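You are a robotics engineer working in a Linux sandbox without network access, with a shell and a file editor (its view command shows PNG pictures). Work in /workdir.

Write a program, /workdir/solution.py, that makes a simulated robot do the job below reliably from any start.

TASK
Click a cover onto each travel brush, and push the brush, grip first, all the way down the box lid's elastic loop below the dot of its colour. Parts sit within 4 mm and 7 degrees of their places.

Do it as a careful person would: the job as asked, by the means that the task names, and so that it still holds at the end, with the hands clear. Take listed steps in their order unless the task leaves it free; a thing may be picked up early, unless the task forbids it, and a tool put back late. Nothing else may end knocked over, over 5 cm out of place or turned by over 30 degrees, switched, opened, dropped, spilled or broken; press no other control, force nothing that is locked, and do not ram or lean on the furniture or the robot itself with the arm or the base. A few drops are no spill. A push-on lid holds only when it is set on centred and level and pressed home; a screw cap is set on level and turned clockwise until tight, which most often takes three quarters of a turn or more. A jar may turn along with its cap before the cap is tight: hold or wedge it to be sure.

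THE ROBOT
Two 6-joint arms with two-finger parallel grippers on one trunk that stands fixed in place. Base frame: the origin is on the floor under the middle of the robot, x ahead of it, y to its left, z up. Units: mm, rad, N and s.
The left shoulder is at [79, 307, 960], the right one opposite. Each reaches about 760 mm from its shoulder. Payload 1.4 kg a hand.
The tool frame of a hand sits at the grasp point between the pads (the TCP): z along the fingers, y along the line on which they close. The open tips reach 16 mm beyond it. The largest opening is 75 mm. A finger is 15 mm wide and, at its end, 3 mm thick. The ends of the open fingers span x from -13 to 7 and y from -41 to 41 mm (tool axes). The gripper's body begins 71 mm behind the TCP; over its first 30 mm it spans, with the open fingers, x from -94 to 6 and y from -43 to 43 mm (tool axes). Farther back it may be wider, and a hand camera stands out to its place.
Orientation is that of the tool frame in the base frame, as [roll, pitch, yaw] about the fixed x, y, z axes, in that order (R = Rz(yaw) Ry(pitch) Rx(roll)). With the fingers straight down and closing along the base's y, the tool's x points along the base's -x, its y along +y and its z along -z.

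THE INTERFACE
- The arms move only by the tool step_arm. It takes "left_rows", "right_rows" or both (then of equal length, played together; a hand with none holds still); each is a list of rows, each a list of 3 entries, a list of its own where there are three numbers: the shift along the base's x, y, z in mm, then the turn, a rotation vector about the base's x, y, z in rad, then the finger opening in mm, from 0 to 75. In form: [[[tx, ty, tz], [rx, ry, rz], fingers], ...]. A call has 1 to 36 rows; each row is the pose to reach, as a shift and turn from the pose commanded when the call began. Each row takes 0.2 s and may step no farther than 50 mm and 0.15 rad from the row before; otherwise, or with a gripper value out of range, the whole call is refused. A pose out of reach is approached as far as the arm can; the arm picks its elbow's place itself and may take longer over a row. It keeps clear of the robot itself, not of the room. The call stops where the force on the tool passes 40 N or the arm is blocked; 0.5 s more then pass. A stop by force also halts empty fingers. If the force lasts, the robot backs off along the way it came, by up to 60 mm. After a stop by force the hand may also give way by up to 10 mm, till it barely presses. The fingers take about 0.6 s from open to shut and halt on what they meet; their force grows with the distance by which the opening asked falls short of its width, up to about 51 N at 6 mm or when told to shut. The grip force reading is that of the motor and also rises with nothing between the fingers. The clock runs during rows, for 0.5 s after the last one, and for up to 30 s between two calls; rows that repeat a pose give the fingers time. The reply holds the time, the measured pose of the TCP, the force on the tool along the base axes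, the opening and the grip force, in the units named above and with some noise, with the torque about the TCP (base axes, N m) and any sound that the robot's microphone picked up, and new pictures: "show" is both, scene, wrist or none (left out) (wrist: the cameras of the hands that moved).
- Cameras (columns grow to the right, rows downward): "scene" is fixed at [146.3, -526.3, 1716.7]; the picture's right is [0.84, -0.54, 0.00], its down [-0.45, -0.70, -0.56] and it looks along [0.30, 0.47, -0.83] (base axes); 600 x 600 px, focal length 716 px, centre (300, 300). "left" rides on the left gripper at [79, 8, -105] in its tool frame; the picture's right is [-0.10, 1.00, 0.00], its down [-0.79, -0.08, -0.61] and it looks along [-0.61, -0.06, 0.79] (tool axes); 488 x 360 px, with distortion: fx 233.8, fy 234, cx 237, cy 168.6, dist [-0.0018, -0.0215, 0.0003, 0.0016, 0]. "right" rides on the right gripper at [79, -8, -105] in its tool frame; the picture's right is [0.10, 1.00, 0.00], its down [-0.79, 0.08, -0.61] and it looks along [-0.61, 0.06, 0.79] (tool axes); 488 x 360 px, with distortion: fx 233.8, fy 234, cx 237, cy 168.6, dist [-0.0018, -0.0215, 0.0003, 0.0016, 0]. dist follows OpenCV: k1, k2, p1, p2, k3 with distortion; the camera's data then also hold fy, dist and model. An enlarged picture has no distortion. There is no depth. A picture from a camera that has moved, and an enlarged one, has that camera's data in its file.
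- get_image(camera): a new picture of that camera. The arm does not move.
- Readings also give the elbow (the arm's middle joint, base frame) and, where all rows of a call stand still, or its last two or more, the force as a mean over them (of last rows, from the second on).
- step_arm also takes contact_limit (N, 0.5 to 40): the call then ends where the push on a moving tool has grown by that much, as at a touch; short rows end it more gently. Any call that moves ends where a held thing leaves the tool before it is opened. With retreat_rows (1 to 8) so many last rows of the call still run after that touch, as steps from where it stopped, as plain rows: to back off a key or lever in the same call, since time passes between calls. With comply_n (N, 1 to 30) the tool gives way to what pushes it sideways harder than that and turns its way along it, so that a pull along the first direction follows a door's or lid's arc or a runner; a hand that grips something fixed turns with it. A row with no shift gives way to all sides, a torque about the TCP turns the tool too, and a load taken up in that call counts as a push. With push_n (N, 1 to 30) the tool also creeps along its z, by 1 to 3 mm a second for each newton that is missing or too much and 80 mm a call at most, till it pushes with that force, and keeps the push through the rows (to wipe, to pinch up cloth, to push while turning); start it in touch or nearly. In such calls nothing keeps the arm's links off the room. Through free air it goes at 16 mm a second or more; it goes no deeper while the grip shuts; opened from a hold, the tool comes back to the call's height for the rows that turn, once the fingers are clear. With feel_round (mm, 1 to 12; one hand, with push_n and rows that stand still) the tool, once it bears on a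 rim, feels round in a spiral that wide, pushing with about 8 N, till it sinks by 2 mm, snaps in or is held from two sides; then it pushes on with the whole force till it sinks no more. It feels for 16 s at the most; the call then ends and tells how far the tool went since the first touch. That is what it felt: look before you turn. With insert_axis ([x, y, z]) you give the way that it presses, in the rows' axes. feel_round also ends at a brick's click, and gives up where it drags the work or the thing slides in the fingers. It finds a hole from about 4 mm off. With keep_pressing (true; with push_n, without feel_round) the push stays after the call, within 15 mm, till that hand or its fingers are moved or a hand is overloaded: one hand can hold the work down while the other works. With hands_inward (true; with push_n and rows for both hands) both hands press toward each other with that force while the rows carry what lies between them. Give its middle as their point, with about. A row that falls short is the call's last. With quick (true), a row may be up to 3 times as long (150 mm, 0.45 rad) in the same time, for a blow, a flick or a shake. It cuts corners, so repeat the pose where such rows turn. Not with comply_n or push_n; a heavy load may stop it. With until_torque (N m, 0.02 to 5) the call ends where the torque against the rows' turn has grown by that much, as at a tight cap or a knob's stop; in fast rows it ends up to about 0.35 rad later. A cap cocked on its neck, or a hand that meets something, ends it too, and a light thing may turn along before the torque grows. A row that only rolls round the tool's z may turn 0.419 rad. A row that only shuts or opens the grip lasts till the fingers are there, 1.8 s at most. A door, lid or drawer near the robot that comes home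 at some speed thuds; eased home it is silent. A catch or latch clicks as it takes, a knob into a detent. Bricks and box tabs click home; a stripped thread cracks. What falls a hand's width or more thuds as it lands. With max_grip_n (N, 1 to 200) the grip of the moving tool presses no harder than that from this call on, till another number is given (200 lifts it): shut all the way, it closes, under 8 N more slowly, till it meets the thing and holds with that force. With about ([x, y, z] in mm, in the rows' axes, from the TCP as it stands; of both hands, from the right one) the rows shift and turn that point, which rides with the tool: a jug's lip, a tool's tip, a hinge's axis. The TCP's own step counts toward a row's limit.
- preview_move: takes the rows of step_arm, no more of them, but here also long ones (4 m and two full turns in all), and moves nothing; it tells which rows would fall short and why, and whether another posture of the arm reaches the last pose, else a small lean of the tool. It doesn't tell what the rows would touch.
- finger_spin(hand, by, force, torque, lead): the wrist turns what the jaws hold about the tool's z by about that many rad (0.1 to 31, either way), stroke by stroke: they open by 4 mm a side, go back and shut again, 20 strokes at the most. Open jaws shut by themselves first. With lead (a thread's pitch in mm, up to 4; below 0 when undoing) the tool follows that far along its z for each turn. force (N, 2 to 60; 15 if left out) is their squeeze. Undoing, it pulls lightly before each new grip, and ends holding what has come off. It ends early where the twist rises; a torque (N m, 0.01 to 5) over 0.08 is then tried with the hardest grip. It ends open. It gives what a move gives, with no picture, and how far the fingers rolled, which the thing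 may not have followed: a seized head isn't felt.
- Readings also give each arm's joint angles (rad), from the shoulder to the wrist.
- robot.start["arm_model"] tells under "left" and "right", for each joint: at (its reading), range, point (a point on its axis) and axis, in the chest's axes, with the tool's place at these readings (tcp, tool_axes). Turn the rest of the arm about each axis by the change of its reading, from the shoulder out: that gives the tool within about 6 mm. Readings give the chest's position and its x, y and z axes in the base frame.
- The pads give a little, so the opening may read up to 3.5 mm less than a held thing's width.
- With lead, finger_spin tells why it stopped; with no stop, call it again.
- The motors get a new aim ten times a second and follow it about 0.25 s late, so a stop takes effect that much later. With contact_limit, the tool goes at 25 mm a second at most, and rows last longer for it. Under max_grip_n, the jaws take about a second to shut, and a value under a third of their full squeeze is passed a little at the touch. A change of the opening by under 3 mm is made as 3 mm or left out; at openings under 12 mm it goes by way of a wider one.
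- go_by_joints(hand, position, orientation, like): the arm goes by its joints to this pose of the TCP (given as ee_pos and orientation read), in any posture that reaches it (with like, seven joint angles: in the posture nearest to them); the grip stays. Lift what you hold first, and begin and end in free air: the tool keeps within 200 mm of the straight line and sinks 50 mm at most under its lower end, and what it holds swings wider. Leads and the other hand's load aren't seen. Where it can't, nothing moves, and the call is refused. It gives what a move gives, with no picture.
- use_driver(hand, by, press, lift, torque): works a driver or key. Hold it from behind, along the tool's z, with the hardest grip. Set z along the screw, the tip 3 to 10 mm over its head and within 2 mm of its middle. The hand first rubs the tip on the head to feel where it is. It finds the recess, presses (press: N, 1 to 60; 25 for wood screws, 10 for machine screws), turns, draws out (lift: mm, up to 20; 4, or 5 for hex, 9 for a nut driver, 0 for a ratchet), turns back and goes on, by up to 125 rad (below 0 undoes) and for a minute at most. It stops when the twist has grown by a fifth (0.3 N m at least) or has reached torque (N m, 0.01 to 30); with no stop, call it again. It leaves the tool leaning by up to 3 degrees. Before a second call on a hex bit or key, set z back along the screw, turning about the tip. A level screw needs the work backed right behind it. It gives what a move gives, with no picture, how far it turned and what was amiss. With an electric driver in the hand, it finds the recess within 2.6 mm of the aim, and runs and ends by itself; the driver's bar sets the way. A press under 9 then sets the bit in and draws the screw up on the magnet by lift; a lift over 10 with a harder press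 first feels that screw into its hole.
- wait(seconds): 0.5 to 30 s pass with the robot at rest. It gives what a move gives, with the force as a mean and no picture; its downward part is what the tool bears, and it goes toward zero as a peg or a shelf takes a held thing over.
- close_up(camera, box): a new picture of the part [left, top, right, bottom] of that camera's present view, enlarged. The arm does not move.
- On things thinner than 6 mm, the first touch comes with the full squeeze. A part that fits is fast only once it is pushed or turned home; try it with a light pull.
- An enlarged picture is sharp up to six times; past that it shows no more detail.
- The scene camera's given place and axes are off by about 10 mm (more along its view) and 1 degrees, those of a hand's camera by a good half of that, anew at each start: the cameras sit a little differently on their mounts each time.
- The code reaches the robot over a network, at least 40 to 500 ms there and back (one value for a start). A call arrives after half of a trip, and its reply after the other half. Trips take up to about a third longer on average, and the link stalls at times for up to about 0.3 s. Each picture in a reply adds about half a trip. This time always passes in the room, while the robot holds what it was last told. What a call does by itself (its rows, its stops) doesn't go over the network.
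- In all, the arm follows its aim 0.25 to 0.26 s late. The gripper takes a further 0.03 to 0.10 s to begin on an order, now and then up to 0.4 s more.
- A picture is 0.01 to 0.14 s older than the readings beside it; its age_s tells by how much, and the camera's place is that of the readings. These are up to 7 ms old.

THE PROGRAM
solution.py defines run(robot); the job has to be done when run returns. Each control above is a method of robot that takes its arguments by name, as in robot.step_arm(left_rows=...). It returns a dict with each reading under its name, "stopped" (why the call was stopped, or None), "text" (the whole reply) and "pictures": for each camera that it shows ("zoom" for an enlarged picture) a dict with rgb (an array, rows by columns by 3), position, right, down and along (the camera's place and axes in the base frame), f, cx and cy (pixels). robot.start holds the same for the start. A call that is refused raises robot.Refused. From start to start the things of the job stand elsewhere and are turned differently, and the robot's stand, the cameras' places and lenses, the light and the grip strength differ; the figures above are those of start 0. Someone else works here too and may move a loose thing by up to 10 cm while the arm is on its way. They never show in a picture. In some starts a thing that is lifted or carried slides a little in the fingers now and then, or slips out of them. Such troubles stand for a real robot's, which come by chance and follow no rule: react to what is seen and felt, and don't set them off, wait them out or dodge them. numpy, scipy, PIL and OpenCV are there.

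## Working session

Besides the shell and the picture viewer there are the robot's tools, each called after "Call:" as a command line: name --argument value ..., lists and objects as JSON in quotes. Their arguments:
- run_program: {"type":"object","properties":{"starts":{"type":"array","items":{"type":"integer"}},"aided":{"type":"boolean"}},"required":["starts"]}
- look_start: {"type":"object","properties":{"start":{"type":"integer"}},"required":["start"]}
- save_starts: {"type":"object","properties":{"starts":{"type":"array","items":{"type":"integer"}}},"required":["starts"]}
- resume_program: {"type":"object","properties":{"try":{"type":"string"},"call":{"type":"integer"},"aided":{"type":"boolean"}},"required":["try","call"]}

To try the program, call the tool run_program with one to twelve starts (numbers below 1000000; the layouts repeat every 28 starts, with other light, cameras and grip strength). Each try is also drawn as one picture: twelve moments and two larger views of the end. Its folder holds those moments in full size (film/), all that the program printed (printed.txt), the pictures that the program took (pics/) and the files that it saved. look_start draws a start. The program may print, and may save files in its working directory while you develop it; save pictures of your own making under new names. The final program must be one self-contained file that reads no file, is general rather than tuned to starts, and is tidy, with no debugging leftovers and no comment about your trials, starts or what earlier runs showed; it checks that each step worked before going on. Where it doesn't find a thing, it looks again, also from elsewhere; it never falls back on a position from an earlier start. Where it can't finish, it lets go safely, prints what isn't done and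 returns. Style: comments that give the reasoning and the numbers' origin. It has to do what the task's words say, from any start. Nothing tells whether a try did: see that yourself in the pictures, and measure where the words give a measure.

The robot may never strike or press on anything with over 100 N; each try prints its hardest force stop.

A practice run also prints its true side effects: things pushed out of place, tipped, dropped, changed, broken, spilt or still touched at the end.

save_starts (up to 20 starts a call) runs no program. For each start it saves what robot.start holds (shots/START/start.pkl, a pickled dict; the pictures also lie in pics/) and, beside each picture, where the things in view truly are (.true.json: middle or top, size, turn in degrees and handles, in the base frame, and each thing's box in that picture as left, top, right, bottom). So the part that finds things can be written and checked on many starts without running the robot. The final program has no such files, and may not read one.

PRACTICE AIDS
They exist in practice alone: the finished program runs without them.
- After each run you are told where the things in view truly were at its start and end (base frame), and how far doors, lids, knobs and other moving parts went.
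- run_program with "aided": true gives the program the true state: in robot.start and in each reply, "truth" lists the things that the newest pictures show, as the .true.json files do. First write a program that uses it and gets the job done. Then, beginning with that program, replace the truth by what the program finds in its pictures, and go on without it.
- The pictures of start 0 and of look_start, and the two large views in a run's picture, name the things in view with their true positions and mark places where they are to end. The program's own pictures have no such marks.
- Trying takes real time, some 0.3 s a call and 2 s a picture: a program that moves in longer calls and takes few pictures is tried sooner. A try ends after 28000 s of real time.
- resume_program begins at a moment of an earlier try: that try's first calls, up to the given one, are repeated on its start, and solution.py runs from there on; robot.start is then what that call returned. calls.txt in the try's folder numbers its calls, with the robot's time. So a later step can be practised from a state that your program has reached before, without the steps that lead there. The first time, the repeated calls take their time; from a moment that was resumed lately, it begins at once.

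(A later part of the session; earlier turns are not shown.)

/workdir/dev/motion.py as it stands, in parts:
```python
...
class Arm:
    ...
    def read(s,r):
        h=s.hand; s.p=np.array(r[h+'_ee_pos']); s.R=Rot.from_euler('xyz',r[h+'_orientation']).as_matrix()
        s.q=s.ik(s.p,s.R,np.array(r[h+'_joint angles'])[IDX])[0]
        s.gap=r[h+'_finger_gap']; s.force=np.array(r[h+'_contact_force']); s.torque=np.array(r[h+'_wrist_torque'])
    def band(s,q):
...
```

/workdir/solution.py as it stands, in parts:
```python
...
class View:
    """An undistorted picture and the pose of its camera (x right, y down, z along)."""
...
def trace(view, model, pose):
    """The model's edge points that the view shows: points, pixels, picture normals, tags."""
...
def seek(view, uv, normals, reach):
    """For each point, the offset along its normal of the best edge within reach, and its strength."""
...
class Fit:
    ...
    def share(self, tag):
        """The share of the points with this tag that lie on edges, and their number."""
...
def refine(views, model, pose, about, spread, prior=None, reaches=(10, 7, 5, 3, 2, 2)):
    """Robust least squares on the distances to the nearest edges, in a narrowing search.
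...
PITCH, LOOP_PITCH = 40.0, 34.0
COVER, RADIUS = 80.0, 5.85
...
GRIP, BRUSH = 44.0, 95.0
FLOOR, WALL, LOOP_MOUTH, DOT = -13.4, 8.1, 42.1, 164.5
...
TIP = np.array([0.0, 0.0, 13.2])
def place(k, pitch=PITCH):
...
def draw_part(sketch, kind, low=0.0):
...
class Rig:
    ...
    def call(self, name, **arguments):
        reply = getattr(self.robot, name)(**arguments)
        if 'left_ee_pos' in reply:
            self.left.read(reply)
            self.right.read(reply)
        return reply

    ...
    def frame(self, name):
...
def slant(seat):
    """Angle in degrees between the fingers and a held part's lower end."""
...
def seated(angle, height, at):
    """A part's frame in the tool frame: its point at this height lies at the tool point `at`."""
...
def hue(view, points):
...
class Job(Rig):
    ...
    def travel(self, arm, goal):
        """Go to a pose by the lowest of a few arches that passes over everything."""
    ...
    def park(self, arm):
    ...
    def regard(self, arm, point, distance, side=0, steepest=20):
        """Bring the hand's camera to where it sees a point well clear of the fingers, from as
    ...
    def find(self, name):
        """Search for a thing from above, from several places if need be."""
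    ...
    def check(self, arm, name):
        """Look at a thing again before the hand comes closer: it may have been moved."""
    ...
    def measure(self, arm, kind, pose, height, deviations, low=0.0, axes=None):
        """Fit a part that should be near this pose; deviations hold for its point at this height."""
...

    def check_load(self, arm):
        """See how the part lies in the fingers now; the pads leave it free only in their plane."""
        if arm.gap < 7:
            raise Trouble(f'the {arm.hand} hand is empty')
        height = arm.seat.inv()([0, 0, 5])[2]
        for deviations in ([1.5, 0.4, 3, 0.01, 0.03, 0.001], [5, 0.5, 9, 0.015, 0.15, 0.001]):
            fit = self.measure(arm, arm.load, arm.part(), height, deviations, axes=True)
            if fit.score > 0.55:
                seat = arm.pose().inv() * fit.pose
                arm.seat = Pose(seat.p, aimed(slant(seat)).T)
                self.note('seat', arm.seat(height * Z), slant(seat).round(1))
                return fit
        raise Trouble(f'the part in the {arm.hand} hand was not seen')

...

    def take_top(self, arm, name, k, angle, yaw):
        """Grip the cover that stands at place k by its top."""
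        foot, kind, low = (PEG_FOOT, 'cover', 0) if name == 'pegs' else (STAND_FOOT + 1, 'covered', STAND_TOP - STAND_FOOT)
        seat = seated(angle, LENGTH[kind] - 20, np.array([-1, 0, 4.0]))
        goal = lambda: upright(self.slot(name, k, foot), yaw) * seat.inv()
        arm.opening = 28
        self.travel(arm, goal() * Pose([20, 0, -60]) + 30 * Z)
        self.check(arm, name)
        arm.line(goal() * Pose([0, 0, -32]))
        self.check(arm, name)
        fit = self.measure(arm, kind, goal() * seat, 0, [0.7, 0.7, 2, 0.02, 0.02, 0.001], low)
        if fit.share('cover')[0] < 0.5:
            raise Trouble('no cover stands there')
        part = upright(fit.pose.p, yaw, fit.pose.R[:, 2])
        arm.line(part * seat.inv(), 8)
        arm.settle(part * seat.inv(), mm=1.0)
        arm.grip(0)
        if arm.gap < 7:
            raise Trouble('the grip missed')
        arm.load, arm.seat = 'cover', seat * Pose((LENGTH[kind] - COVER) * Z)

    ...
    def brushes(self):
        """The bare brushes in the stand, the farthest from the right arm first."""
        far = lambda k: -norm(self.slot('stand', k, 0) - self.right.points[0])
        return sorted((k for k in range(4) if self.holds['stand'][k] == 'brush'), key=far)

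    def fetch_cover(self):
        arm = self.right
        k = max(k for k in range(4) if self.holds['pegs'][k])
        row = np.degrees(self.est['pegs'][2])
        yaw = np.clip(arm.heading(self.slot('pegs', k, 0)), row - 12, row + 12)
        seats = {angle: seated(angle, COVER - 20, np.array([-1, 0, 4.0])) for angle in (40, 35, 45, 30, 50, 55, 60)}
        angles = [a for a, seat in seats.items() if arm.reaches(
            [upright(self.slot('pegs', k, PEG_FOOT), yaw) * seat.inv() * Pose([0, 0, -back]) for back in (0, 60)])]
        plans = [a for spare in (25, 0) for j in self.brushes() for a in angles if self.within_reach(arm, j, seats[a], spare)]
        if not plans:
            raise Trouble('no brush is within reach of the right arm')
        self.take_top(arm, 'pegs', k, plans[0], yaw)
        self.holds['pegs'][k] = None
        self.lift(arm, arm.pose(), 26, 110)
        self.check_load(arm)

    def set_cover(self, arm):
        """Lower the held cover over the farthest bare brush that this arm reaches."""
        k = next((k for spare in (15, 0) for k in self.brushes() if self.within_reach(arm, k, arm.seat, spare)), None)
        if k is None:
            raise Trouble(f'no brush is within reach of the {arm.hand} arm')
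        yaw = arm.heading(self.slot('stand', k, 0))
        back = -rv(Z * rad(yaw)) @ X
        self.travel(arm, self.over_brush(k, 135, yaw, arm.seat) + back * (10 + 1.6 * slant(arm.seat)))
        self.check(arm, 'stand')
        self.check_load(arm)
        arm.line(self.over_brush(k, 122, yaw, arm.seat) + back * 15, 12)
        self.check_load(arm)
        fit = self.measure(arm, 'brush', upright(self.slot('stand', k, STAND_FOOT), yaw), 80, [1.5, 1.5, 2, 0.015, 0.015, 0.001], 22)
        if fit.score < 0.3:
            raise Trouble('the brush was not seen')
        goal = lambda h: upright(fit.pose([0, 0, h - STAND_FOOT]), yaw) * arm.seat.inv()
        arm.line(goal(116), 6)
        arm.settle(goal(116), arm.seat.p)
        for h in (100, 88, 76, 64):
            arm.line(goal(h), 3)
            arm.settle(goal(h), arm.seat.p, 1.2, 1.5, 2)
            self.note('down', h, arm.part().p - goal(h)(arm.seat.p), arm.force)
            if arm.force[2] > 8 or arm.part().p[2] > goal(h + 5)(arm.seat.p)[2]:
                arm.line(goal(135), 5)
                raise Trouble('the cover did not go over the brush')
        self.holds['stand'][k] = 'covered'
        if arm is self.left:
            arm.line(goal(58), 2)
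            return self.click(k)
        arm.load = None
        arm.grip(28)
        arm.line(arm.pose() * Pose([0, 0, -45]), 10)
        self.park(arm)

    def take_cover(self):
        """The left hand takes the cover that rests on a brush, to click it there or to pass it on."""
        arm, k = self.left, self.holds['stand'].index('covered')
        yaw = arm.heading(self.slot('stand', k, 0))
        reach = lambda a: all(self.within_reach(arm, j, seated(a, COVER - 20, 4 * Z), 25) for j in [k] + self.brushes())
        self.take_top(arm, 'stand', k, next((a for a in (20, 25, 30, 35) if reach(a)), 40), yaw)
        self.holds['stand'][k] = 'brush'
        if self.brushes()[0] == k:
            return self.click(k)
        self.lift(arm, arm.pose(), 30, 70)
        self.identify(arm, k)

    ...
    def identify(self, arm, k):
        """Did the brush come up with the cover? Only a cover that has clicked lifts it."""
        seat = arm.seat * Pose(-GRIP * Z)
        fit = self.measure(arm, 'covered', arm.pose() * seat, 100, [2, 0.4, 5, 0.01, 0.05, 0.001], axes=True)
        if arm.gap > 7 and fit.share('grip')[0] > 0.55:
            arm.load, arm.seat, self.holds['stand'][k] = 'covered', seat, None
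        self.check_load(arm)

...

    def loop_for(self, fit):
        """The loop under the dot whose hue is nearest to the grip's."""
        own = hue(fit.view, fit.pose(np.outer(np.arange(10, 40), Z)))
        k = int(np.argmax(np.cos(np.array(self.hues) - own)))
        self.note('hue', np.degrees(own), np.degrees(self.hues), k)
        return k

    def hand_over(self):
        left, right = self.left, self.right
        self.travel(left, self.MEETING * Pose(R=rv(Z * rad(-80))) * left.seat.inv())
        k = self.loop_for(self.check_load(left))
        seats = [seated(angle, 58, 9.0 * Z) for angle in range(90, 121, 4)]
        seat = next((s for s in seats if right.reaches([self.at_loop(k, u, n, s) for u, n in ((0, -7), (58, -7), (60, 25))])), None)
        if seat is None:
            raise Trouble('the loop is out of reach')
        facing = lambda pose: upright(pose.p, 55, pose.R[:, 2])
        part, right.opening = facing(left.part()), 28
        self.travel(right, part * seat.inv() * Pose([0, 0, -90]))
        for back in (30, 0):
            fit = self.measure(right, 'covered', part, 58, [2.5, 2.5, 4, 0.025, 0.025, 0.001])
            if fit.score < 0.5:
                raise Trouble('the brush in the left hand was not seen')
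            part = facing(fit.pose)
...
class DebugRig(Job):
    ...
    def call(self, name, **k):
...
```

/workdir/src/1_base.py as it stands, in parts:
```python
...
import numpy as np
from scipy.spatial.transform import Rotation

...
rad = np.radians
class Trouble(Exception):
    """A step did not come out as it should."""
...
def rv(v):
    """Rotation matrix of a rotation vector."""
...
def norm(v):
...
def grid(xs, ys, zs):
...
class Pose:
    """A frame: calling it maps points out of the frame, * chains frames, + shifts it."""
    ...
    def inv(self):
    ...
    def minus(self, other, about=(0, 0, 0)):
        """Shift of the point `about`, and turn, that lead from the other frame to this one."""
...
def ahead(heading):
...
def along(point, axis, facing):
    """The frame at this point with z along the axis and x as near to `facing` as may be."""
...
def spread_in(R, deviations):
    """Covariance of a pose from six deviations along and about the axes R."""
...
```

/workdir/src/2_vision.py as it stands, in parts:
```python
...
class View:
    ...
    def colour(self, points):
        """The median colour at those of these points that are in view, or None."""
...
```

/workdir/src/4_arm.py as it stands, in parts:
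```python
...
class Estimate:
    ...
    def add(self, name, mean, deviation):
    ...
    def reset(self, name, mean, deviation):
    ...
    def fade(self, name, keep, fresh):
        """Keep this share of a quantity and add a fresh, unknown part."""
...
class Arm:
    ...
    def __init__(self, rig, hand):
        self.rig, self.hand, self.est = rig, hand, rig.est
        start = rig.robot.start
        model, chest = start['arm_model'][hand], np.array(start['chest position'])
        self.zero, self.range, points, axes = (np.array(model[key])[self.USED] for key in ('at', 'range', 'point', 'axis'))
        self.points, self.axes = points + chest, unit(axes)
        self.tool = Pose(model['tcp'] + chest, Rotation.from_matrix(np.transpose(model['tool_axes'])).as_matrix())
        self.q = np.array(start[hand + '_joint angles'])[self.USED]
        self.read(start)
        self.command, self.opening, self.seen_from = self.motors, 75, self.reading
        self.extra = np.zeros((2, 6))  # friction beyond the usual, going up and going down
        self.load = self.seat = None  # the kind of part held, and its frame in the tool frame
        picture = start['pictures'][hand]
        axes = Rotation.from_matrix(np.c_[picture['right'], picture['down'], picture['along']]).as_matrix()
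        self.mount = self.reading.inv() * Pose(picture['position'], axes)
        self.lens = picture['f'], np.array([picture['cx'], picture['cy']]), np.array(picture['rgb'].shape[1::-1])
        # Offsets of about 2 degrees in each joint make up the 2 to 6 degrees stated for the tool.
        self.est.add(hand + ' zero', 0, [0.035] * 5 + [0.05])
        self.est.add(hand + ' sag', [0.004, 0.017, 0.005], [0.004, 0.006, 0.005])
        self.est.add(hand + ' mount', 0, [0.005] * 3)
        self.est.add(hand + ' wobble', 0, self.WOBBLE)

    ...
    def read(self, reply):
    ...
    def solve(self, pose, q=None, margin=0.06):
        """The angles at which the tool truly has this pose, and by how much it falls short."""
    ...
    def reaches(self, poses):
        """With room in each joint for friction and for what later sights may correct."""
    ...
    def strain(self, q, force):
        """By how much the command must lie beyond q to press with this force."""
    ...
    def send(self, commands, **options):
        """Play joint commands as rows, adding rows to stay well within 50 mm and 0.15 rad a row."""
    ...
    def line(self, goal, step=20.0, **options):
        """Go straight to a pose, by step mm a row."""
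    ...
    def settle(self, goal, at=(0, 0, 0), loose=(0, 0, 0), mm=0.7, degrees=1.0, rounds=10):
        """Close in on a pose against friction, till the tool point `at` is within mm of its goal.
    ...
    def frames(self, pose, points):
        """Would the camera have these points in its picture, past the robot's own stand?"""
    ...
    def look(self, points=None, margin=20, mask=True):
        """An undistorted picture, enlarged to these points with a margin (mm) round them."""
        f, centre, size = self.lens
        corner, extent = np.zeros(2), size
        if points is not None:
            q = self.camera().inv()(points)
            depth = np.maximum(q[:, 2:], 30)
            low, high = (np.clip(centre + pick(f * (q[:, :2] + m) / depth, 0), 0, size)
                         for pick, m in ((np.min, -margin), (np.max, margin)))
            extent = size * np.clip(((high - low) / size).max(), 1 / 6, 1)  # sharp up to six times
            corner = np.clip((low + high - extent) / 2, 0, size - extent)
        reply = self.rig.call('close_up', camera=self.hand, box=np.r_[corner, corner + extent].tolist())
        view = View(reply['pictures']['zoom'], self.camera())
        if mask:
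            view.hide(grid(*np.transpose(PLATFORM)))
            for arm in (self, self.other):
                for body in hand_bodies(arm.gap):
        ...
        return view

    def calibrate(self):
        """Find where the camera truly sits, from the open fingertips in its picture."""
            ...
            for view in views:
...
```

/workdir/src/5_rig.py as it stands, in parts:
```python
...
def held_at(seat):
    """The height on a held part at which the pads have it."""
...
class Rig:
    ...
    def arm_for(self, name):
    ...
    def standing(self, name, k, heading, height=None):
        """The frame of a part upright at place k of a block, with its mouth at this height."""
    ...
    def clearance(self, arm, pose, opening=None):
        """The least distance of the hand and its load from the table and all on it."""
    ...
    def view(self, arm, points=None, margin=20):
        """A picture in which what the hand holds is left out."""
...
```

```bash
cd /workdir && cat > src/6_job.py <<'EOF'
# ---------------------------------------------------------------- The steps of the job

OPEN = 28  # clears a part by 8 mm a side, yet the fingers pass between its neighbours
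SIDE_HEIGHT = 14.0  # a side grip here ends just above the loop, and leaves the top to the other hand


def top_seat(angle):
    """The grip near the cover's top, from above and aslant, so that the camera sees its mouth."""
    return seated(angle, COVER - 20, np.array([-1, 0, 4.0]))


def side_seat(angle):
    """The grip with the very tips, which then reach barely deeper than the part itself."""
    return seated(angle, SIDE_HEIGHT, 9.0 * Z)


class Steps(Rig):
    """Each step checks its own outcome and raises Trouble if that is not as it should be. Before a
    hand goes into a tight place, its `retreat` is set to the shift that takes it out again."""

    def __init__(self, robot):
        super().__init__(robot)
        self.hues = [None] * 4  # of the dots
        self.unsure = set(self.NAMES)  # things whose contents have to be looked at

    # ---- Taking stock

    def take_stock(self, name):
        """See what each of a thing's four places holds."""
        arm = self.arm_for(name)
        arm.opening = arm.opening if arm.load else 75  # the places then show between the fingers
        for side in (0, -15, 15):
            self.regard(arm, self.frame(name)(90 * X if name == 'lid' else 70 * Z), 280, side, 35 if name == 'lid' else 45)
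            fit = self.check(arm, name)
            if (self.read_lid if name == 'lid' else self.read_block)(name, fit.view, fit.pose):
                return self.unsure.discard(name)
        raise Trouble(f'the {self.NAMES[name]} was not in full view')

    def read_block(self, name, view, frame):
        low, covered = TOP[name] - MOUTH[name], 'cover' if name == 'pegs' else 'covered'
        for k in range(4):
            pose = frame * Pose(place(k) + MOUTH[name] * Z)
            if view.colour(pose(axis_points('cover', 12))) is None:
                return False
            fit = lambda kind, size=0: refine([view], lambda sketch: draw_part(sketch, kind, low, size), pose, low * Z,
                                              [0.5, 0.5, 0.7, 0.02, 0.02, 0.001], reaches=(5, 3, 2, 2))
            self.holds[name][k] = covered if fit(covered).share('cover') > 0.5 else None
            if name == 'stand' and not self.holds[name][k]:
                share, self.sizes[k] = max((fit('brush', size).share('brush'), size) for size in range(4))
                self.holds[name][k] = 'brush' if share > 0.45 else None
        return True

    def read_lid(self, name, view, frame):
        """Read the dots' colours. A loop counts as done with a covered brush of its dot's colour
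        under its band, within 3 mm and 5 degrees of its place: a little less than is allowed."""
        disc = grid((-2, 0, 2), (-2, 0, 2), [FLOOR])
        for k in range(4):
            dot = view.colour(frame(place(k, LOOP_PITCH) + DOT * X + disc))
            if dot is not None and self.hues[k] is None:
                self.hues[k] = hue(dot)
        if None in self.hues:
            return False
        for k in range(4):
            home = frame * self.in_lid(k, WALL, FLOOR + RADIUS)
            fits = [refine([view], lambda sketch: draw_part(sketch, 'covered'), home + u * frame.R[:, 0], -GRIP / 2 * Z,
                           spread_in(home.R, [0.5, 1.0, 2.0, 0.03, 0.005, 0.001]), reaches=(5, 3, 2, 2)) for u in range(0, 33, 4)]
            fit = max(fits, key=lambda f: f.hits.sum())
            band = view.colour(frame(place(k, LOOP_PITCH) + grid((32, 35, 38), (-2, 0, 2), [-1.3])))
            grip = view.colour(fit.pose(np.outer(np.arange(-9, -1), Z) + RADIUS * -X))
            if band is None or grip is None:
                return False
            self.holds[name][k] = None
            if fit.share('cover') > 0.5 and band.max() < 0.6 * grip.max():
                off = fit.pose.minus(home)
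                done = norm(off[:3]) < 3 and norm(off[3:]) < rad(5) and self.loop_for(grip) == k
                self.holds[name][k] = 'home' if done else 'amiss'
        return True

    def loop_for(self, colour):
        """The loop under the dot whose hue is nearest to this colour's."""
        if colour is None:
            raise Trouble("the grip's colour was not seen")
        return int(np.argmax(np.cos(np.array(self.hues) - hue(colour))))

    def brushes(self):
        """The bare brushes in the stand, the farthest from the right arm first."""
        far = lambda k: -norm(self.standing('stand', k, 0).p - self.right.points[0])
        return sorted((k for k in range(4) if self.holds['stand'][k] == 'brush'), key=far)

    # ---- Gripping

    def close_in(self, arm, kind, part, seat, deviations, height, low=-GRIP):
        """From close by, bring the open fingers round a part that should be at this pose, till a
        new look moves it by less than the pads' room, and grip it."""
        arm.retreat = -50 * (part * seat.inv()).R[:, 2]
        for attempt in range(4):
            fit = self.measure(arm, kind, part, height, deviations, low)
            if fit.share('cover') < 0.45:
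                raise Trouble(f'the {arm.hand} hand did not see the part that it was to take')
            miss = norm(fit.pose.minus(part, held_at(seat) * Z)[:3])
            part = along(fit.pose.p, fit.pose.R[:, 2], part.R[:, 0])
            if attempt == 3 or attempt and miss < 1.2:
                break
            if not attempt:
                arm.line(part * seat.inv(), 8)
            arm.settle(part * seat.inv(), TIP, part.R[:, 2], 0.8, 1.5)
        arm.grip(0)
        if arm.empty:
            raise Trouble(f'the {arm.hand} hand gripped nothing')
        seen, height = arm.pose().inv() * part, held_at(seat)
        arm.load, arm.seat, arm.retreat = kind, seated(slant(seen), height, seen(height * Z) * [1, 0, 1]), None

    def let_go(self, arm, shift, opening=OPEN):
        arm.load, arm.retreat = None, shift
        arm.grip(opening)
        arm.line(arm.pose() + shift, 8)
        arm.retreat = None

    def heading_for(self, arm, name, k, seat):
        """A heading from which the hand sees and reaches the cover at place k, or None."""
        straight = arm.heading(self.standing(name, k, 0).p)
        for heading in straight + np.array([0, 10, -10, 20, -20, 30, -30, 40, -40, 50, -50]):
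            part = self.standing(name, k, heading)
            goal = part * seat.inv()
            if arm.frames(goal.back(32), part(axis_points('cover'))) and self.fits(
                    arm, [goal, goal.back(32), goal + 110 * Z], 6, OPEN):
                return heading
        return None

    def take_top(self, arm, name, k, seat, heading):
        """Grip the cover that stands at place k. The first look is from above the parts' tops."""
        goal = lambda: self.standing(name, k, heading) * seat.inv()
        lookout, arm.opening = goal() * Pose([20, 0, -60]) + 30 * Z, OPEN
        if self.fits(arm, [lookout], 12) and arm.frames(lookout, [self.standing(name, k, 0, 0).p]):
            self.travel(arm, lookout)
        else:
            self.regard(arm, self.frame(name)(50 * Z), 200)
        self.check(arm, name)
        self.travel(arm, goal().back(32))
        self.check(arm, name)
        self.close_in(arm, self.holds[name][k], self.standing(name, k, heading), seat,
                      [0.7, 0.7, 2, 0.02, 0.02, 0.001], 0, TOP[name] - MOUTH[name])
        arm.load, self.holds[name][k] = 'cover', None if name == 'pegs' else 'brush'

    def lift(self, arm, name, begin, height):
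        """Draw a part straight up, slowly for the 30 mm till it is free: the light blocks follow
        any pull aside, and may end up a few mm off."""
        arm.retreat = 60 * Z
        self.est.fade(name, 1, [1.5, 1.5, 0.015])
        for up in (10, 20, 30):
            arm.line(begin + up * Z, 2.5)
        arm.line(begin + height * Z, 10)
        arm.retreat = None

    # ---- Covering

    def within_reach(self, arm, k, seat, spare):
        heading = arm.heading(self.standing('stand', k, 0).p)
        return arm.reaches([self.standing('stand', k, heading, h) * seat.inv() + spare * ahead(heading) for h in (58, 125)])

    def fetch_cover(self):
        """Flatter fingers reach farther but see less of the brush, so steep grips come first. If
        none of them reaches the farthest brush, a nearer one serves to pass the cover on."""
        arm, brushes, steep = self.right, self.brushes(), (30, 25, 35, 20, 40)
        plans = [(angle, brushes[:1], 25) for angle in steep]
        plans += [(angle, brushes, spare) for spare in (25, 0) for angle in (*steep, 45, 50, 55, 60)]
        self.park(self.left)
        for (angle, targets, spare), k in itertools.product(plans, (3, 2, 1, 0)):
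            seat = top_seat(angle)
            if self.holds['pegs'][k] and any(self.within_reach(arm, j, seat, spare) for j in targets):
                heading = self.heading_for(arm, 'pegs', k, seat)
                if heading is not None:
                    self.take_top(arm, 'pegs', k, seat, heading)
                    self.lift(arm, 'pegs', arm.pose(), 110)
                    return self.check_load(arm)
        raise Trouble('no cover can be brought to a brush')

    def stand_off(self, arm, pose, heading, points):
        """The pose drawn back just so far that the camera has these points in view, or None.
        It also steps aside, so that the held cover does not hide them."""
        back = -ahead(heading + 15 * np.sign(arm.mount.p[1]))
        poses = (pose + distance * back for distance in range(15, 260, 10))
        return next((p for p in poses if arm.frames(p, points) and self.fits(arm, [p], 8)), None)

    def set_cover(self, arm):
        """Lower the held cover over the farthest bare brush that this arm reaches."""
        k = next((k for spare in (15, 0) for k in self.brushes() if self.within_reach(arm, k, arm.seat, spare)), None)
        if k is None:
            raise Trouble(f'no brush is within reach of the {arm.hand} arm')
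        heading = arm.heading(self.standing('stand', k, 0).p)
        slot = lambda h: self.standing('stand', k, heading, h)
        self.park(arm.other)
        lookout = self.stand_off(arm, slot(135) * arm.seat.inv(), heading, [slot(0).p - 40 * ahead(heading)])
        if lookout:
            self.travel(arm, lookout)
        else:
            self.regard(arm, self.frame('stand')(50 * Z), 230)
        self.check(arm, 'stand')
        self.check_load(arm)
        over = slot(124) * arm.seat.inv()  # the longest tuft ends 110 over the table
        self.travel(arm, self.stand_off(arm, over, heading, [slot(45).p]) or over)
        self.check_load(arm)
        fit = self.measure(arm, 'brush', slot(MOUTH['stand']), 30, [1.5, 1.5, 1.5, 0.015, 0.015, 0.001],
                           TOP['stand'] - MOUTH['stand'], self.sizes[k])
        if fit.score < 0.4:
            raise Trouble('the brush was not seen')
        goal = lambda h: along(fit.pose((h - MOUTH['stand']) * Z), Z, ahead(heading)) * arm.seat.inv()
        arm.line(goal(122), 10)
        arm.settle(goal(118), arm.seat.p, Z)
        arm.retreat = 75 * Z
        for h in (100, 88, 76, 64):
            arm.line(goal(h), 3)
            arm.settle(goal(h), arm.seat.p, Z, 1.2, 1.5, 2)
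            if arm.pose().p[2] > goal(h + 9).p[2]:  # friction alone holds the arm back by up to 5 mm
                raise Trouble('the cover did not go over the brush')
        if arm is self.left:
            arm.line(goal(58), 2)
            return self.click(k)
        self.holds['stand'][k] = 'covered'
        self.let_go(arm, -45 * arm.pose().R[:, 2])  # it slides down the last few mm by itself

    def take_cover(self):
        """The left hand takes the cover that rests on a brush, to click it there or to pass it on."""
        arm, k = self.left, self.holds['stand'].index('covered')
        self.park(self.right)
        for spare, angle in itertools.product((25, 0), (20, 25, 30, 35, 40)):
            seat = top_seat(angle)
            if all(self.within_reach(arm, j, seat, spare) for j in [k] + self.brushes()):
                heading = self.heading_for(arm, 'stand', k, seat)
                if heading is not None:
                    self.take_top(arm, 'stand', k, seat, heading)
                    if self.brushes()[0] == k:
                        return self.click(k)
                    self.lift(arm, 'stand', arm.pose(), 72)
                    return self.identify(arm, k)
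        raise Trouble('the left hand cannot get at the cover')

    def click(self, k):
        """Press the gripped cover home, harder step by step till it is heard to snap (push fits take
        up to 25 N, friction a few more). The soft arm bends by 15 mm, so it is eased before lifting."""
        arm = self.left
        rest, begin, arm.retreat = arm.q, arm.pose(), 75 * Z
        for force in (8, 14, 19, 24, 28, 32):
            q = arm.solve(begin + Z * (arm.pose().p[2] - begin.p[2] - 1))[0]
            if 'snap' in arm.send([q + arm.strain(q, -force * Z)] * 4)['text']:
                break
        arm.send(arm.command + np.outer((0.3, 0.6, 0.8, 1, 1), rest - arm.command))
        self.lift(arm, 'stand', begin, 120)
        self.identify(arm, k)

    def identify(self, arm, k):
        """Did the brush come up with the cover? Only a cover that has clicked lifts it."""
        fit = self.measure(arm, 'covered', arm.part(), held_at(arm.seat), [2, 0.4, 5, 0.01, 0.05, 0.001], own=True)
        if not arm.empty and fit.share('grip') > 0.55:
            arm.load, self.holds['stand'][k] = 'covered', None
        self.check_load(arm)

    # ---- Stowing

    def in_lid(self, k, u, n):
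        """In the lid's frame, a brush in line with loop k, its butt at x = u and its axis at z = n."""
        return Pose(place(k, LOOP_PITCH) + [u + GRIP, 0, n], rv(Y * np.pi / 2))

    def at_loop(self, k, u, n, seat):
        return self.frame('lid') * self.in_lid(k, u, n) * seat.inv()

    def reaches_loop(self, k, seat):
        return self.right.reaches([self.at_loop(k, u, n, seat) for u, n in ((0, -7), (58, -7), (60, 25))])

    def loop_of(self, fit):
        return self.loop_for(fit.view.colour(fit.pose(np.outer(np.arange(-34, -4), Z))))

    def meeting(self, giver, seat):
        """How the part is to be held out so that the other hand can take it with this seat: its frames
        as the giver and the taker face it. The spot is over the box, so nothing can fall off the table."""
        taker, at = giver.other, [np.clip(self.est['lid'][0] - 190, 330, 420), -20, 985]
        for apart, tilt, heading in itertools.product((80, 100, 120, 140), (50, 70, 30, 90), (55, 30, 80, 5)):
            part = Pose(at, rv(Z * rad(heading)) @ rv(Y * rad(tilt))) * Pose(-SIDE_HEIGHT * Z)
            faced = {self.right: part, self.left: part * Pose(R=rv(-Z * rad(apart)))}
            gives, takes = faced[giver] * giver.seat.inv(), faced[taker] * seat.inv()
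            if self.fits(giver, [gives], 30) and self.fits(taker, [takes, takes.back(90)], 30, OPEN):
                hand = cKDTree(gives(hand_points(12, giver.mount.p)))
                if all(hand.query(takes.back(d)(hand_points(OPEN, taker.mount.p)))[0].min() > 18 for d in (0, 30, 60)):
                    return faced[giver], faced[taker]
        raise Trouble('the hands cannot meet')

    def hand_over(self, giver, seat):
        taker, kind = giver.other, giver.load
        given, taken = self.meeting(giver, seat)
        self.park(taker)
        self.travel(giver, given * giver.seat.inv())
        self.check_load(giver)
        part, taker.opening = along(giver.part().p, giver.part().R[:, 2], taken.R[:, 0]), OPEN
        self.travel(taker, (part * seat.inv()).back(90))
        # The two arms' errors add up here, so the first look is from well back and allows for more.
        fit = self.measure(taker, kind, part, held_at(seat), [2.5, 2.5, 4, 0.025, 0.025, 0.001])
        if fit.share('cover') < 0.45:
            raise Trouble(f'the part in the {giver.hand} hand was not seen')
        part = along(fit.pose.p, fit.pose.R[:, 2], taken.R[:, 0])
        taker.line((part * seat.inv()).back(30), 10)
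        self.close_in(taker, kind, part, seat, [2, 2, 4, 0.02, 0.02, 0.001], held_at(seat))
        self.let_go(giver, -55 * giver.pose().R[:, 2], 34)
        self.park(giver)

    def pass_to_right(self):
        """The nearer the box, the steeper the right hand's fingers may be at the loop."""
        k = self.loop_of(self.check_load(self.left))
        seat = next((seat for seat in map(side_seat, range(90, 121, 4)) if self.reaches_loop(k, seat)), None)
        if seat is None:
            raise Trouble('the loop is out of reach')
        self.hand_over(self.left, seat)

    def push_in(self):
        """Lay the brush on the lining just above its loop, looking again at each stage."""
        arm = self.right
        k = self.loop_of(self.check_load(arm))
        if self.holds['lid'][k]:
            raise Trouble("the loop of the brush's colour is taken")
        goal = lambda u, n: self.at_loop(k, u, n, arm.seat)
        self.park(self.left)
        self.travel(arm, goal(40, 75))
        self.check(arm, 'lid')
        arm.line(goal(50, 20), 12)
        self.check_load(arm)
        self.check(arm, 'lid')
        # As low as the brush or the fingertips allow: the loop has 1 mm of room over the lining.
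        level = FLOOR + max(RADIUS + 0.8, self.overhang(arm.seat) + 0.3)
        arm.retreat = self.frame('lid').R @ [0, 0, 30]
        arm.line(goal(48, level + 3), 4)
        arm.settle(goal(47, level + 1), arm.seat(-GRIP * Z), mm=1.0)
        self.check_load(arm)
        self.check(arm, 'lid')
        arm.settle(goal(46, level), arm.seat(-GRIP * Z), mm=0.8, rounds=5)
        self.push_home(k, level, LOOP_MOUTH)

    def overhang(self, seat):
        """How far the fingertips reach past a held part's axis."""
        return seat.inv()([[6, 0, 15], [-5, 0, 15]])[:, 0].max()

    def push_home(self, k, level, begin):
        """Slide the brush down the lid, aiming on by what the last stage lagged. The last aims
        lie beyond the wall, so that the butt surely comes up against it."""
        arm, lid, lag = self.right, self.frame('lid'), 0.0
        for u in [u for u in (36, 28, 18) if u < begin] + [WALL, WALL - 3, WALL - 6]:
            arm.retreat = lid.R @ [begin - u + 8, 0, 0]
            arm.line(self.at_loop(k, u - lag, level, arm.seat), 2)
            butt = lid.inv()(arm.part()(-GRIP * Z))[0]
            if u < 30 and butt > LOOP_MOUTH - 2.5:
                arm.retreat = lid.R @ [10, 0, 15]
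                raise Trouble('the brush did not enter the loop')
            lag = np.clip(lag + butt - max(u, WALL), 0, 8)
        arm.send([arm.q] * 3)  # stop pushing
        self.unsure.add('lid')
        self.let_go(arm, lid.R @ [-10, 0, 55], 24)


EOF
cat > src/7_run.py <<'EOF'
# ---------------------------------------------------------------- The whole job

class Job(Steps):
    def __init__(self, robot):
        super().__init__(robot)
        self.uncalibrated = [self.left, self.right]

    def step(self):
        """Do the next thing that the state of the work calls for; False when nothing is left."""
        left, right = self.left, self.right
        unknown = [name for name in self.NAMES if name not in self.known]
        if self.uncalibrated:
            self.calibrate(self.uncalibrated[0])
            self.uncalibrated.pop(0)
        elif unknown:
            self.find(unknown[0])
        elif right.load:
            self.set_cover(right) if right.load == 'cover' else self.push_in()
        elif left.load:
            self.set_cover(left) if left.load == 'cover' else self.pass_to_right()
        elif self.unsure:
            self.take_stock(max(self.unsure))
        elif 'covered' in self.holds['stand']:
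            self.take_cover()
        elif self.brushes() and any(self.holds['pegs']):
            self.fetch_cover()
        else:
            return False
        return True

    def regroup(self):
        """After a trouble: open a hand that holds nothing, back out of tight places, doubt the stock."""
        self.unsure = set(self.NAMES)
        for arm in (self.left, self.right):
            if arm.empty or not arm.load:
                arm.load = None
                arm.grip(max(arm.opening, OPEN))
        for arm in (self.left, self.right):
            shift, arm.retreat = arm.retreat, None
            if shift is not None:
                arm.line(arm.pose() + shift, 5)


def run(robot):
    job, troubled = Job(robot), False
    for _ in range(8):
        try:
            if troubled:
                job.regroup()
            while job.step():
                pass
            break
        except (Trouble, robot.Refused) as why:
            print('Trouble:', why)
            troubled = True
    job.park(job.right)
    print(job.holds)
EOF
sed -i 's/^from scipy.spatial.transform import Rotation/from scipy.spatial import cKDTree\nfrom scipy.spatial.transform import Rotation/' src/1_base.py
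sed -i "s/        self.load = self.seat = None  # the kind of part held, and its frame in the tool frame/&\n        self.retreat = None/" src/4_arm.py
cat > dev/debug.py <<'EOF'


# ================= DEBUG (development only) =================
import pickle, time, builtins, sys, traceback
np.set_printoptions(precision=2, suppress=True, linewidth=200)
_log = open('log.txt', 'w')
def log(*a):
    builtins.print(*a, file=_log, flush=True)
class D: count = 0; calls = 0; last = None; truth = None; job = None; tag = ''; keep = False
def print(*a):
    builtins.print(*a); log('PRINT', f'c{D.calls}', *a)
def overlay(view, model, pose, scale=1.5):
    im = cv2.resize(view.rgb, None, fx=scale, fy=scale, interpolation=cv2.INTER_CUBIC).copy()
    fr = cv2.resize(view.free, im.shape[1::-1], interpolation=cv2.INTER_NEAREST)
    cv2.drawContours(im, cv2.findContours(fr, cv2.RETR_LIST, cv2.CHAIN_APPROX_NONE)[0], -1, (0, 160, 255), 1)
    if model is not None:
        P, uv, n, tag = trace(view, model, pose)
        if len(P):
            d, g = seek(view, uv, n, 2)
            for p, dd, gg in zip(uv, d, g):
                cv2.circle(im, tuple(((p + .5) * scale * 8 - 4).astype(int)), 9, (0, 255, 0) if abs(dd) < 1.2 and gg > .04 else (255, 0, 255), -1, cv2.LINE_AA, 3)
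    return im
def save(name, im):
    D.count += 1
    cv2.imwrite(f'{D.count:03d}_{name}.jpg', np.ascontiguousarray(im[..., ::-1]), [1, 88])
def dump(name, view, **more):
    g = D.job
    pickle.dump(dict(pic=dict(rgb=view.rgb, f=view.f, cx=view.centre[0] + .5, cy=view.centre[1] + .5), p=view.cam.p, R=view.cam.R, free=view.free,
                     x=g.est.x, holds={k: list(v) for k, v in g.holds.items()}, hues=list(g.hues), sizes=list(g.sizes), **more), open(f'{D.count:03d}_{name}.pkl', 'wb'))
_locate = locate
def locate(views, model, pose, about, *a, **k):
    fit = _locate(views, model, pose, about, *a, **k)
    f = sys._getframe(1); name = f.f_locals.get('name') or f.f_locals.get('kind') or f.f_code.co_name
    if f.f_code.co_name in ('sight', 'measure', 'calibrate'):
        save(name, np.hstack([overlay(v, model, fit.pose) for v in views]))
        if fit.score < 0.55: dump(name, views[0], fp=fit.pose.p, fR=fit.pose.R, pp=pose.p, pR=pose.R)
        moved = fit.pose.minus(pose, about) @ np.kron(np.eye(2), pose.R) * [1, 1, 1, 57, 57, 57]
        log(f'   [{D.count:03d} c{D.calls}] {name} score {fit.score:.2f} n {len(fit.hits)} at', fit.pose.p.round(1), 'sd', np.sqrt(np.diag(fit.cov))[:3].round(1), 'moved', moved.round(1))
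    return fit
def patch(cls, name, before=None, after=None):
    f = getattr(cls, name)
    def w(self, *a, **k):
        if before: before(self, *a, **k)
        r = f(self, *a, **k)
        if after: after(self, r, *a, **k)
        return r
    setattr(cls, name, w)
def _called(self, r, name, **k):
    D.job = self; D.calls += 1
    if 'left_ee_pos' in r: D.last = r
    if r.get('truth'): D.truth = r['truth']
    if r.get('stopped'): log('   STOP', D.calls, r['stopped'])
    for s in r['text'].split('\n'):
        if any(w in s.lower() for w in ('click', 'sound', 'thud', 'short', 'slid', 'slip', 'heard')): log('   TEXT', D.calls, s[:300])
patch(Rig, 'call', after=_called)
def _brief(g): return ' '.join(''.join('-' if not x else {'covered': 'C'}.get(x, x[0]) for x in g.holds[n]) for n in ('pegs', 'stand', 'lid'))
for _n in ('fetch_cover', 'set_cover', 'take_cover', 'click', 'hand_over', 'push_in', 'take_stock', 'find', 'regroup', 'pick_up', 'search', 'lay_down', 'mend', 'regrip', 'finish'):
    if hasattr(Job, _n):
        patch(Job, _n, before=lambda s, *a, n=_n, **k: log(f'== {n} c{D.calls} t{D.last["clock"] if D.last else 0}', *[getattr(x, 'hand', x) for x in a if not isinstance(x, Pose)], _brief(s)))
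patch(Rig, 'check_load', after=lambda s, r, arm: log('      seat', arm.hand, 'h %.1f' % held_at(arm.seat), arm.seat(held_at(arm.seat) * Z).round(1), 'slant %.1f' % slant(arm.seat), 'gap', arm.gap))
patch(Steps, 'take_top', before=lambda s, arm, name, k, seat, heading: log('      take_top', name, k, 'slant %.0f heading %.0f' % (slant(seat), heading)))
patch(Steps, 'loop_for', after=lambda s, r, c: log('      hue %.0f ->' % np.degrees(hue(c)), r, c))
def _stock(s, r, name, view, frame):
    dump('stock_' + name, view, fp=frame.p, fR=frame.R); log('      STOCK', name, r, s.holds[name], s.sizes if name == 'stand' else '')
patch(Steps, 'read_lid', after=_stock); patch(Steps, 'read_block', after=_stock)
def _line(arm, r, goal, *a, **k):
    n = sys._getframe(2).f_code.co_name
    F = np.array(r[arm.hand + '_contact_force'])
    if n == 'push_home':
        lid = arm.rig.frame('lid'); log(f'      c{D.calls} push aim', lid.inv()((goal * arm.seat)(-GRIP * Z)).round(1), 'at', lid.inv()(arm.part()(-GRIP * Z)).round(1), 'F', (F @ lid.R).round(0))
    if n in ('set_cover', 'lift', 'pick_up'): log(f'      c{D.calls} {n} off', arm.pose().minus(goal, arm.seat.p if arm.load else (0, 0, 0))[:3].round(1), 'F', F)
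patch(Arm, 'line', after=_line)
def scene(g, name, P=(400, 0, 800), size=750):
    c = g.robot.start['pictures']['scene']; d = np.array(P) - c['position']; z = d @ c['along']
    u = c['cx'] + c['f'] * (d @ c['right']) / z; v = c['cy'] + c['f'] * (d @ c['down']) / z; h = min(300, size / 2 * c['f'] / z)
    u = np.clip(u, h, 600 - h); v = np.clip(v, h, 600 - h)
    save(name, g.call('close_up', camera='scene', box=[float(x) for x in (u - h, v - h, u + h, v + h)])['pictures']['zoom']['rgb'])
def _trouble(g):
    scene(g, 'trouble')
    for arm in (g.left, g.right): save('trouble_' + arm.hand, overlay(arm.look(), None, None))
patch(Job, 'regroup', before=_trouble)
EOF
cat > dev/build.sh <<'EOF'
#!/bin/bash
# build.sh [exp.py] : sources + debug + experiment -> solution.py ; build.sh final : sources only
cd /workdir
if [ "$1" = final ]; then cat src/[1-9]*.py > solution.py; else cat src/[1-9]*.py dev/debug.py "$@" > solution.py; fi
python3 -m py_compile solution.py
EOF
cat > dev/offline.py <<'EOF'
import glob,pickle,json,sys
src=''.join(open(f).read() for f in sorted(glob.glob('/workdir/src/[1-9]*.py')))
exec(src)
np.set_printoptions(precision=2,suppress=True,linewidth=200)
class Fake:
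    Refused=KeyError
    def __init__(s,i): s.start=pickle.load(open(f'/workdir/shots/{i}/start.pkl','rb'))
def layout(i):
    T={}
    for c in ('scene','left','right'):
        t=json.load(open(f'/workdir/shots/{i}/pics/000_{c}.true.json'))
        for x in (t if isinstance(t,list) else t['things']): T[x['name']]=x
    return T
def rig(i):
    g=Job(Fake(i)); T=layout(i)
    if 'walnut sketch box' in T: c=T['walnut sketch box']['centre']; g.est.reset('lid',[c[0]+110,c[1],0],[1,1,1]); g.known.add('lid')
    for n,k in (('stand','drilled brush stand'),('pegs','cover peg block')):
        if k in T: t=T[k]; g.est.reset(n,[*t['centre'][:2],rad(t['yaw']+90)],[1,1,1]); g.known.add(n)
    return g
def load(path,i=0):
    d=pickle.load(open(path,'rb')); g=Job(Fake(i)); g.est.x=d['x']; g.holds=d['holds']; g.hues=d['hues']; g.sizes=d['sizes']; g.known=set(g.NAMES)
    v=View(d['pic'],Pose(d['p'],d['R'])); v.free=d['free']
    return g,v,d
EOF
cat > dev/plan.py <<'EOF'
exec(open('/workdir/dev/offline.py').read())
import time
class Done(Exception): pass
for i in (map(int,sys.argv[1:]) if sys.argv[1:] else range(28)):
    g=rig(i); t=time.time()
    if len(g.known)<3: print(i,'unknown',g.known); continue
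    for a in (g.left,g.right): a.q=a.solve(g.PARK[a.hand])[0]
    out=[]
    g.park=lambda a:None; g.lift=lambda *a:None; g.check_load=lambda a:None; g.identify=lambda *a:None; g.click=lambda k:None
    def take_top(arm,name,k,seat,heading):
        look=g.standing(name,k,heading)*seat.inv()*Pose([20,0,-60])+30*Z
        ok=g.fits(arm,[look],12,OPEN) and arm.frames(look,[g.standing(name,k,0,0).p])
        out.append(f"{arm.hand[0]}{k}:{slant(seat):.0f}/{heading-arm.heading(g.standing(name,k,0).p):.0f}{'' if ok else '!'}"); arm.seat=seat; g.holds[name][k]=None if name=='pegs' else 'brush'
    g.take_top=take_top
    try:
        for n in range(4):
            g.fetch_cover(); R=g.right
            k=next(k for spare in (15,0) for k in g.brushes() if g.within_reach(R,k,R.seat,spare))
            R.load='cover'; h=R.heading(g.standing('stand',k,0).p); slot=lambda z:g.standing('stand',k,h,z)
            a=g.stand_off(R,slot(135)*R.seat.inv(),h,[slot(0).p-40*ahead(h)]); b=g.stand_off(R,slot(124)*R.seat.inv(),h,[slot(45).p]); R.load=None
            out.append('>'+'/'.join('X' if p is None else '%.0f'%norm(((p*R.seat).p-slot(0).p)[:2]) for p in (a,b)))
            g.holds['stand'][k]='covered'; g.take_cover(); g.holds['stand'][g.brushes()[0]]=None
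        g.left.load='covered'
        for k in range(4):
            s=next(s for s in map(side_seat,range(90,121,4)) if g.reaches_loop(k,s)); gv,tk=g.meeting(g.left,s)
            out.append('%.0f(%.0f,%.0f,%.0f)'%(slant(s),np.degrees(norm(gv.minus(tk)[3:])),np.degrees(np.arccos(tk.R[2,2])),np.degrees(np.arctan2(tk.R[1,2],tk.R[0,2]))) if k in (0,3) else '')
    except Trouble as e: out.append('FAIL '+str(e))
    print(i,' '.join(out),'%.0fs'%(time.time()-t),flush=True)
EOF
dev/build.sh && python3 dev/plan.py
```

```text
0 r3:40/0 >125/25 l3:20/0 r2:35/0 >105/15 l2:20/0 r1:30/0 >85/15 l1:20/0 r0:30/0 >85/15 l0:20/0 FAIL the hands cannot meet 1s
1 unknown {'lid', 'pegs'}
2 r3:30/30 >85/15 l0:20/0 r2:30/30 >85/15 l0:20/0 r1:35/50 >105/15 l1:20/0 r0:30/30 >85/15 l0:20/0 FAIL the hands cannot meet 2s
3 r3:50/0 >185/65 l0:20/0 r2:50/0 >185/65 l0:20/0 r1:50/0 >185/65 l0:20/0 r0:50/0 >185/65 l0:20/0 FAIL the hands cannot meet 4s
4 unknown {'stand', 'lid'}
5 r3:30/20 >85/15 l0:20/0 r2:30/-20 >85/15 l0:20/0 r1:40/-20 >125/25 l1:20/0 r0:30/0 >85/15 l0:20/0 FAIL the hands cannot meet 2s
6 r3:45/-10! >155/45 l1:20/0 r2:45/-10! >155/45 l1:20/0 r1:45/0 >155/45 l1:20/0 r0:45/0 >155/45 l0:20/0 FAIL the hands cannot meet 3s
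7 r3:30/0 >85/15 l3:20/0 r2:30/0 >85/15 l2:20/0 r1:30/0 >85/15 l1:20/0 r0:30/0 >85/15 l0:20/0 FAIL the hands cannot meet 1s
8 r3:35/-20 >105/15 l1:20/0 r2:35/-20 >105/15 l1:20/0 r1:40/-20 >125/25 l1:20/0 r0:35/0 >105/15 l0:20/0 FAIL the hands cannot meet 2s
9 r3:35/0 >105/15 l0:20/0 r2:35/0 >105/15 l0:20/0 r1:40/0 >125/25 l1:20/0 r0:35/0 >105/15 l0:20/0 FAIL the hands cannot meet 2s
10 unknown {'stand', 'lid'}
11 r3:30/30 >85/15 l3:20/0 r2:30/0 >85/15 l2:20/0 r1:30/0 >85/15 l1:20/0 r0:30/0 >85/15 l0:20/0 FAIL the hands cannot meet 1s
12 r3:35/0 >105/15 l0:20/0 r2:35/0 >105/15 l0:20/0 r1:40/0 >125/25 l1:20/0 r0:35/0 >105/15 l0:20/0 FAIL the hands cannot meet 2s
13 r3:45/0 >155/45 l0:20/0 r2:45/0 >155/45 l0:20/0 r1:45/0 >155/45 l0:20/0 r0:45/0 >155/45 l0:20/0 FAIL the hands cannot meet 4s
14 r3:40/0 >125/25 l0:20/0 r2:40/0 >125/25 l0:20/0 r1:40/0 >125/25 l0:20/0 r0:40/0 >125/25 l0:20/0 FAIL the hands cannot meet 3s
15 r3:40/-20 >125/25 l0:20/0 r2:40/-10 >125/25 l0:20/0 r1:40/-10 >125/25 l0:20/0 r0:40/0 >125/25 l0:20/0 FAIL the hands cannot meet 3s
16 r3:30/0 >75/15 l0:20/0 r2:30/0 >75/15 l0:20/0 r1:35/0 >105/15 l1:20/0 r0:30/0 >75/15 l0:20/0 FAIL the hands cannot meet 2s
17 r3:35/0 >105/15 l3:20/0 r2:30/0 >85/15 l2:20/0 r1:30/0 >85/15 l1:20/0 r0:30/0 >85/15 l0:20/0 FAIL the hands cannot meet 1s
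18 r3:50/0 >185/65 l1:20/0 r2:50/0 >185/65 l1:20/0 r1:50/0 >185/65 l1:20/0 r0:50/0 >185/65 l0:20/0 FAIL the hands cannot meet 4s
19 r3:40/-30 >125/25 l0:20/0 r2:40/-30 >125/25 l0:20/0 r1:40/-20 >125/25 l0:20/0 r0:40/0 >125/25 l0:20/0 FAIL the hands cannot meet 3s
20 r3:35/0 >105/15 l3:20/0 r2:30/0 >85/15 l2:20/0 r1:30/0 >85/15 l1:20/0 r0:30/0 >85/15 l0:20/0 FAIL the hands cannot meet 1s
21 r3:35/0 >105/15 l0:20/0 r2:35/0 >105/15 l0:20/0 r1:40/0 >125/25 l1:20/0 r0:35/0 >105/15 l0:20/0 FAIL the hands cannot meet 2s
22 r3:40/0 >125/25 l1:20/0 r2:40/0 >125/25 l1:20/0 r1:40/0 >125/25 l1:20/0 r0:40/0 >125/25 l0:20/0 FAIL the hands cannot meet 3s
23 r3:40/-10 >125/25 l0:20/0 r2:40/-10 >125/25 l0:20/0 r1:40/0 >125/25 l0:20/0 r0:40/0 >125/25 l0:20/0 FAIL the hands cannot meet 3s
24 r3:40/-10 >125/25 l0:20/0 r2:40/0 >125/25 l0:20/0 r1:40/0 >125/25 l0:20/0 r0:40/0 >125/25 l0:20/0 FAIL the hands cannot meet 3s
25 r3:45/-20 >155/45 l0:20/0 r2:45/-10 >155/45 l0:20/0 r1:45/-10 >155/45 l0:20/0 r0:45/0 >155/45 l0:20/0 98(80,50,55)   114(80,50,55) 3s
26 r3:55/0 >215/85 l0:20/0 r2:55/0 >215/85 l0:20/0 r1:55/0 >215/85 l0:20/0 r0:55/0 >215/85 l0:20/0 98(80,50,55)   114(80,50,55) 4s
27 r3:50/-10 >185/65 l2:35/0 r2:50/-10 >185/65 l2:35/0 r1:50/-10 >185/65 l1:35/0 r0:50/0 >185/65 l0:35/0 98(80,50,55)   110(80,50,55) 4s
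```

```bash
cd /workdir && cat > /tmp/t.py <<'EOF'
exec(open('/workdir/dev/offline.py').read())
g=rig(0)
for a in (g.left,g.right): a.q=a.solve(g.PARK[a.hand])[0]
g.left.load='covered'; g.left.seat=top_seat(20); giver=g.left; taker=g.right
for x in (330,350,370,420):
  for ang in (90,110):
    seat=side_seat(ang)
    part = Pose([x,-20,985], rv(Z * rad(55)) @ rv(Y * rad(50))) * Pose(-SIDE_HEIGHT * Z)
    gives=part*Pose(R=rv(-Z*rad(80)))*giver.seat.inv(); takes=part*seat.inv()
    hand = cKDTree(gives(hand_points(12, giver.mount.p)))
    print(x,ang,[round(v) for v in (g.clearance(giver,gives),g.clearance(taker,takes,28),g.clearance(taker,takes.back(90),28))],giver.reaches([gives]),taker.reaches([takes]),taker.reaches([takes.back(90)]),taker.reaches([takes.back(70)]),[round(hand.query(takes.back(d)(hand_points(OPEN, taker.mount.p)))[0].min()) for d in (0,30,60)], taker.solve(takes.back(90))[0], (takes*taker.mount).p)
print(taker.range.T)
EOF
python3 /tmp/t.py
```

```text
330 90 [153, 145, 197] True True True True [15, 34, 55] [ 0.72 -0.22  1.79  0.87  1.42 -0.19] [ 260.09 -134.33 1020.56]
330 110 [153, 109, 125] True True True True [24, 42, 66] [ 0.63 -0.6   2.33  0.37  1.28 -0.17] [ 257.74 -137.68  972.67]
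350 90 [151, 157, 202] True True True True [15, 34, 55] [ 0.67 -0.17  1.75  0.87  1.39 -0.22] [ 280.09 -134.33 1020.56]
350 110 [151, 123, 132] True True True True [24, 42, 66] [ 0.57 -0.52  2.29  0.34  1.24 -0.2 ] [ 277.74 -137.68  972.67]
370 90 [146, 167, 209] True True True True [15, 34, 55] [ 0.63 -0.1   1.69  0.87  1.36 -0.26] [ 300.09 -134.33 1020.56]
370 110 [146, 138, 142] True True True True [24, 42, 66] [ 0.52 -0.45  2.25  0.32  1.19 -0.23] [ 297.74 -137.68  972.67]
420 90 [129, 146, 234] True True True True [15, 34, 55] [ 0.54  0.06  1.53  0.88  1.3  -0.33] [ 350.09 -134.33 1020.56]
420 110 [129, 145, 173] True True True True [24, 42, 66] [ 0.43 -0.26  2.13  0.28  1.11 -0.29] [ 347.74 -137.68  972.67]
[[-2.58 -1.54  0.03 -1.54  0.03 -2.06]
 [ 3.02  2.06  3.05  1.54  3.11  2.06]]
```

```bash
cd /workdir && python3 - <<'EOF'
s=open('src/6_job.py').read()
s=s.replace("""                hand = cKDTree(gives(hand_points(12, giver.mount.p)))
                if all(hand.query(takes.back(d)(hand_points(OPEN, taker.mount.p)))[0].min() > 18 for d in (0, 30, 60)):
""","""                hand, points = cKDTree(gives(hand_points(12, giver.mount.p))), hand_points(OPEN, taker.mount.p)
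                room = 9 + 0.12 * norm(points)  # errors of angle count for more behind the fingers
                if all((hand.query(takes.back(d)(points))[0] > room).all() for d in (0, 30, 60)):
""")
open('src/6_job.py','w').write(s)
EOF
dev/build.sh && python3 dev/plan.py | sed 's/r3.*r0:/r0:/' | cut -c1-90 | awk 'NR%3==0'
```

```text
2 r0:30/30 >85/15 l0:20/0 90(100,50,55)   90(100,50,55) 2s
5 r0:30/0 >85/15 l0:20/0 90(100,50,55)   90(100,50,55) 2s
8 r0:35/0 >105/15 l0:20/0 90(100,50,55)   98(80,50,55) 2s
11 r0:30/0 >85/15 l0:20/0 90(100,50,55)   90(100,50,55) 1s
14 r0:40/0 >125/25 l0:20/0 90(100,50,55)   94(80,50,55) 3s
17 r0:30/0 >85/15 l0:20/0 90(100,50,55)   90(100,50,55) 1s
20 r0:30/0 >85/15 l0:20/0 90(100,50,55)   90(100,50,55) 1s
23 r0:40/0 >125/25 l0:20/0 90(100,50,55)   102(80,50,55) 3s
26 r0:55/0 >215/85 l0:20/0 98(80,50,55)   114(80,50,55) 4s
```

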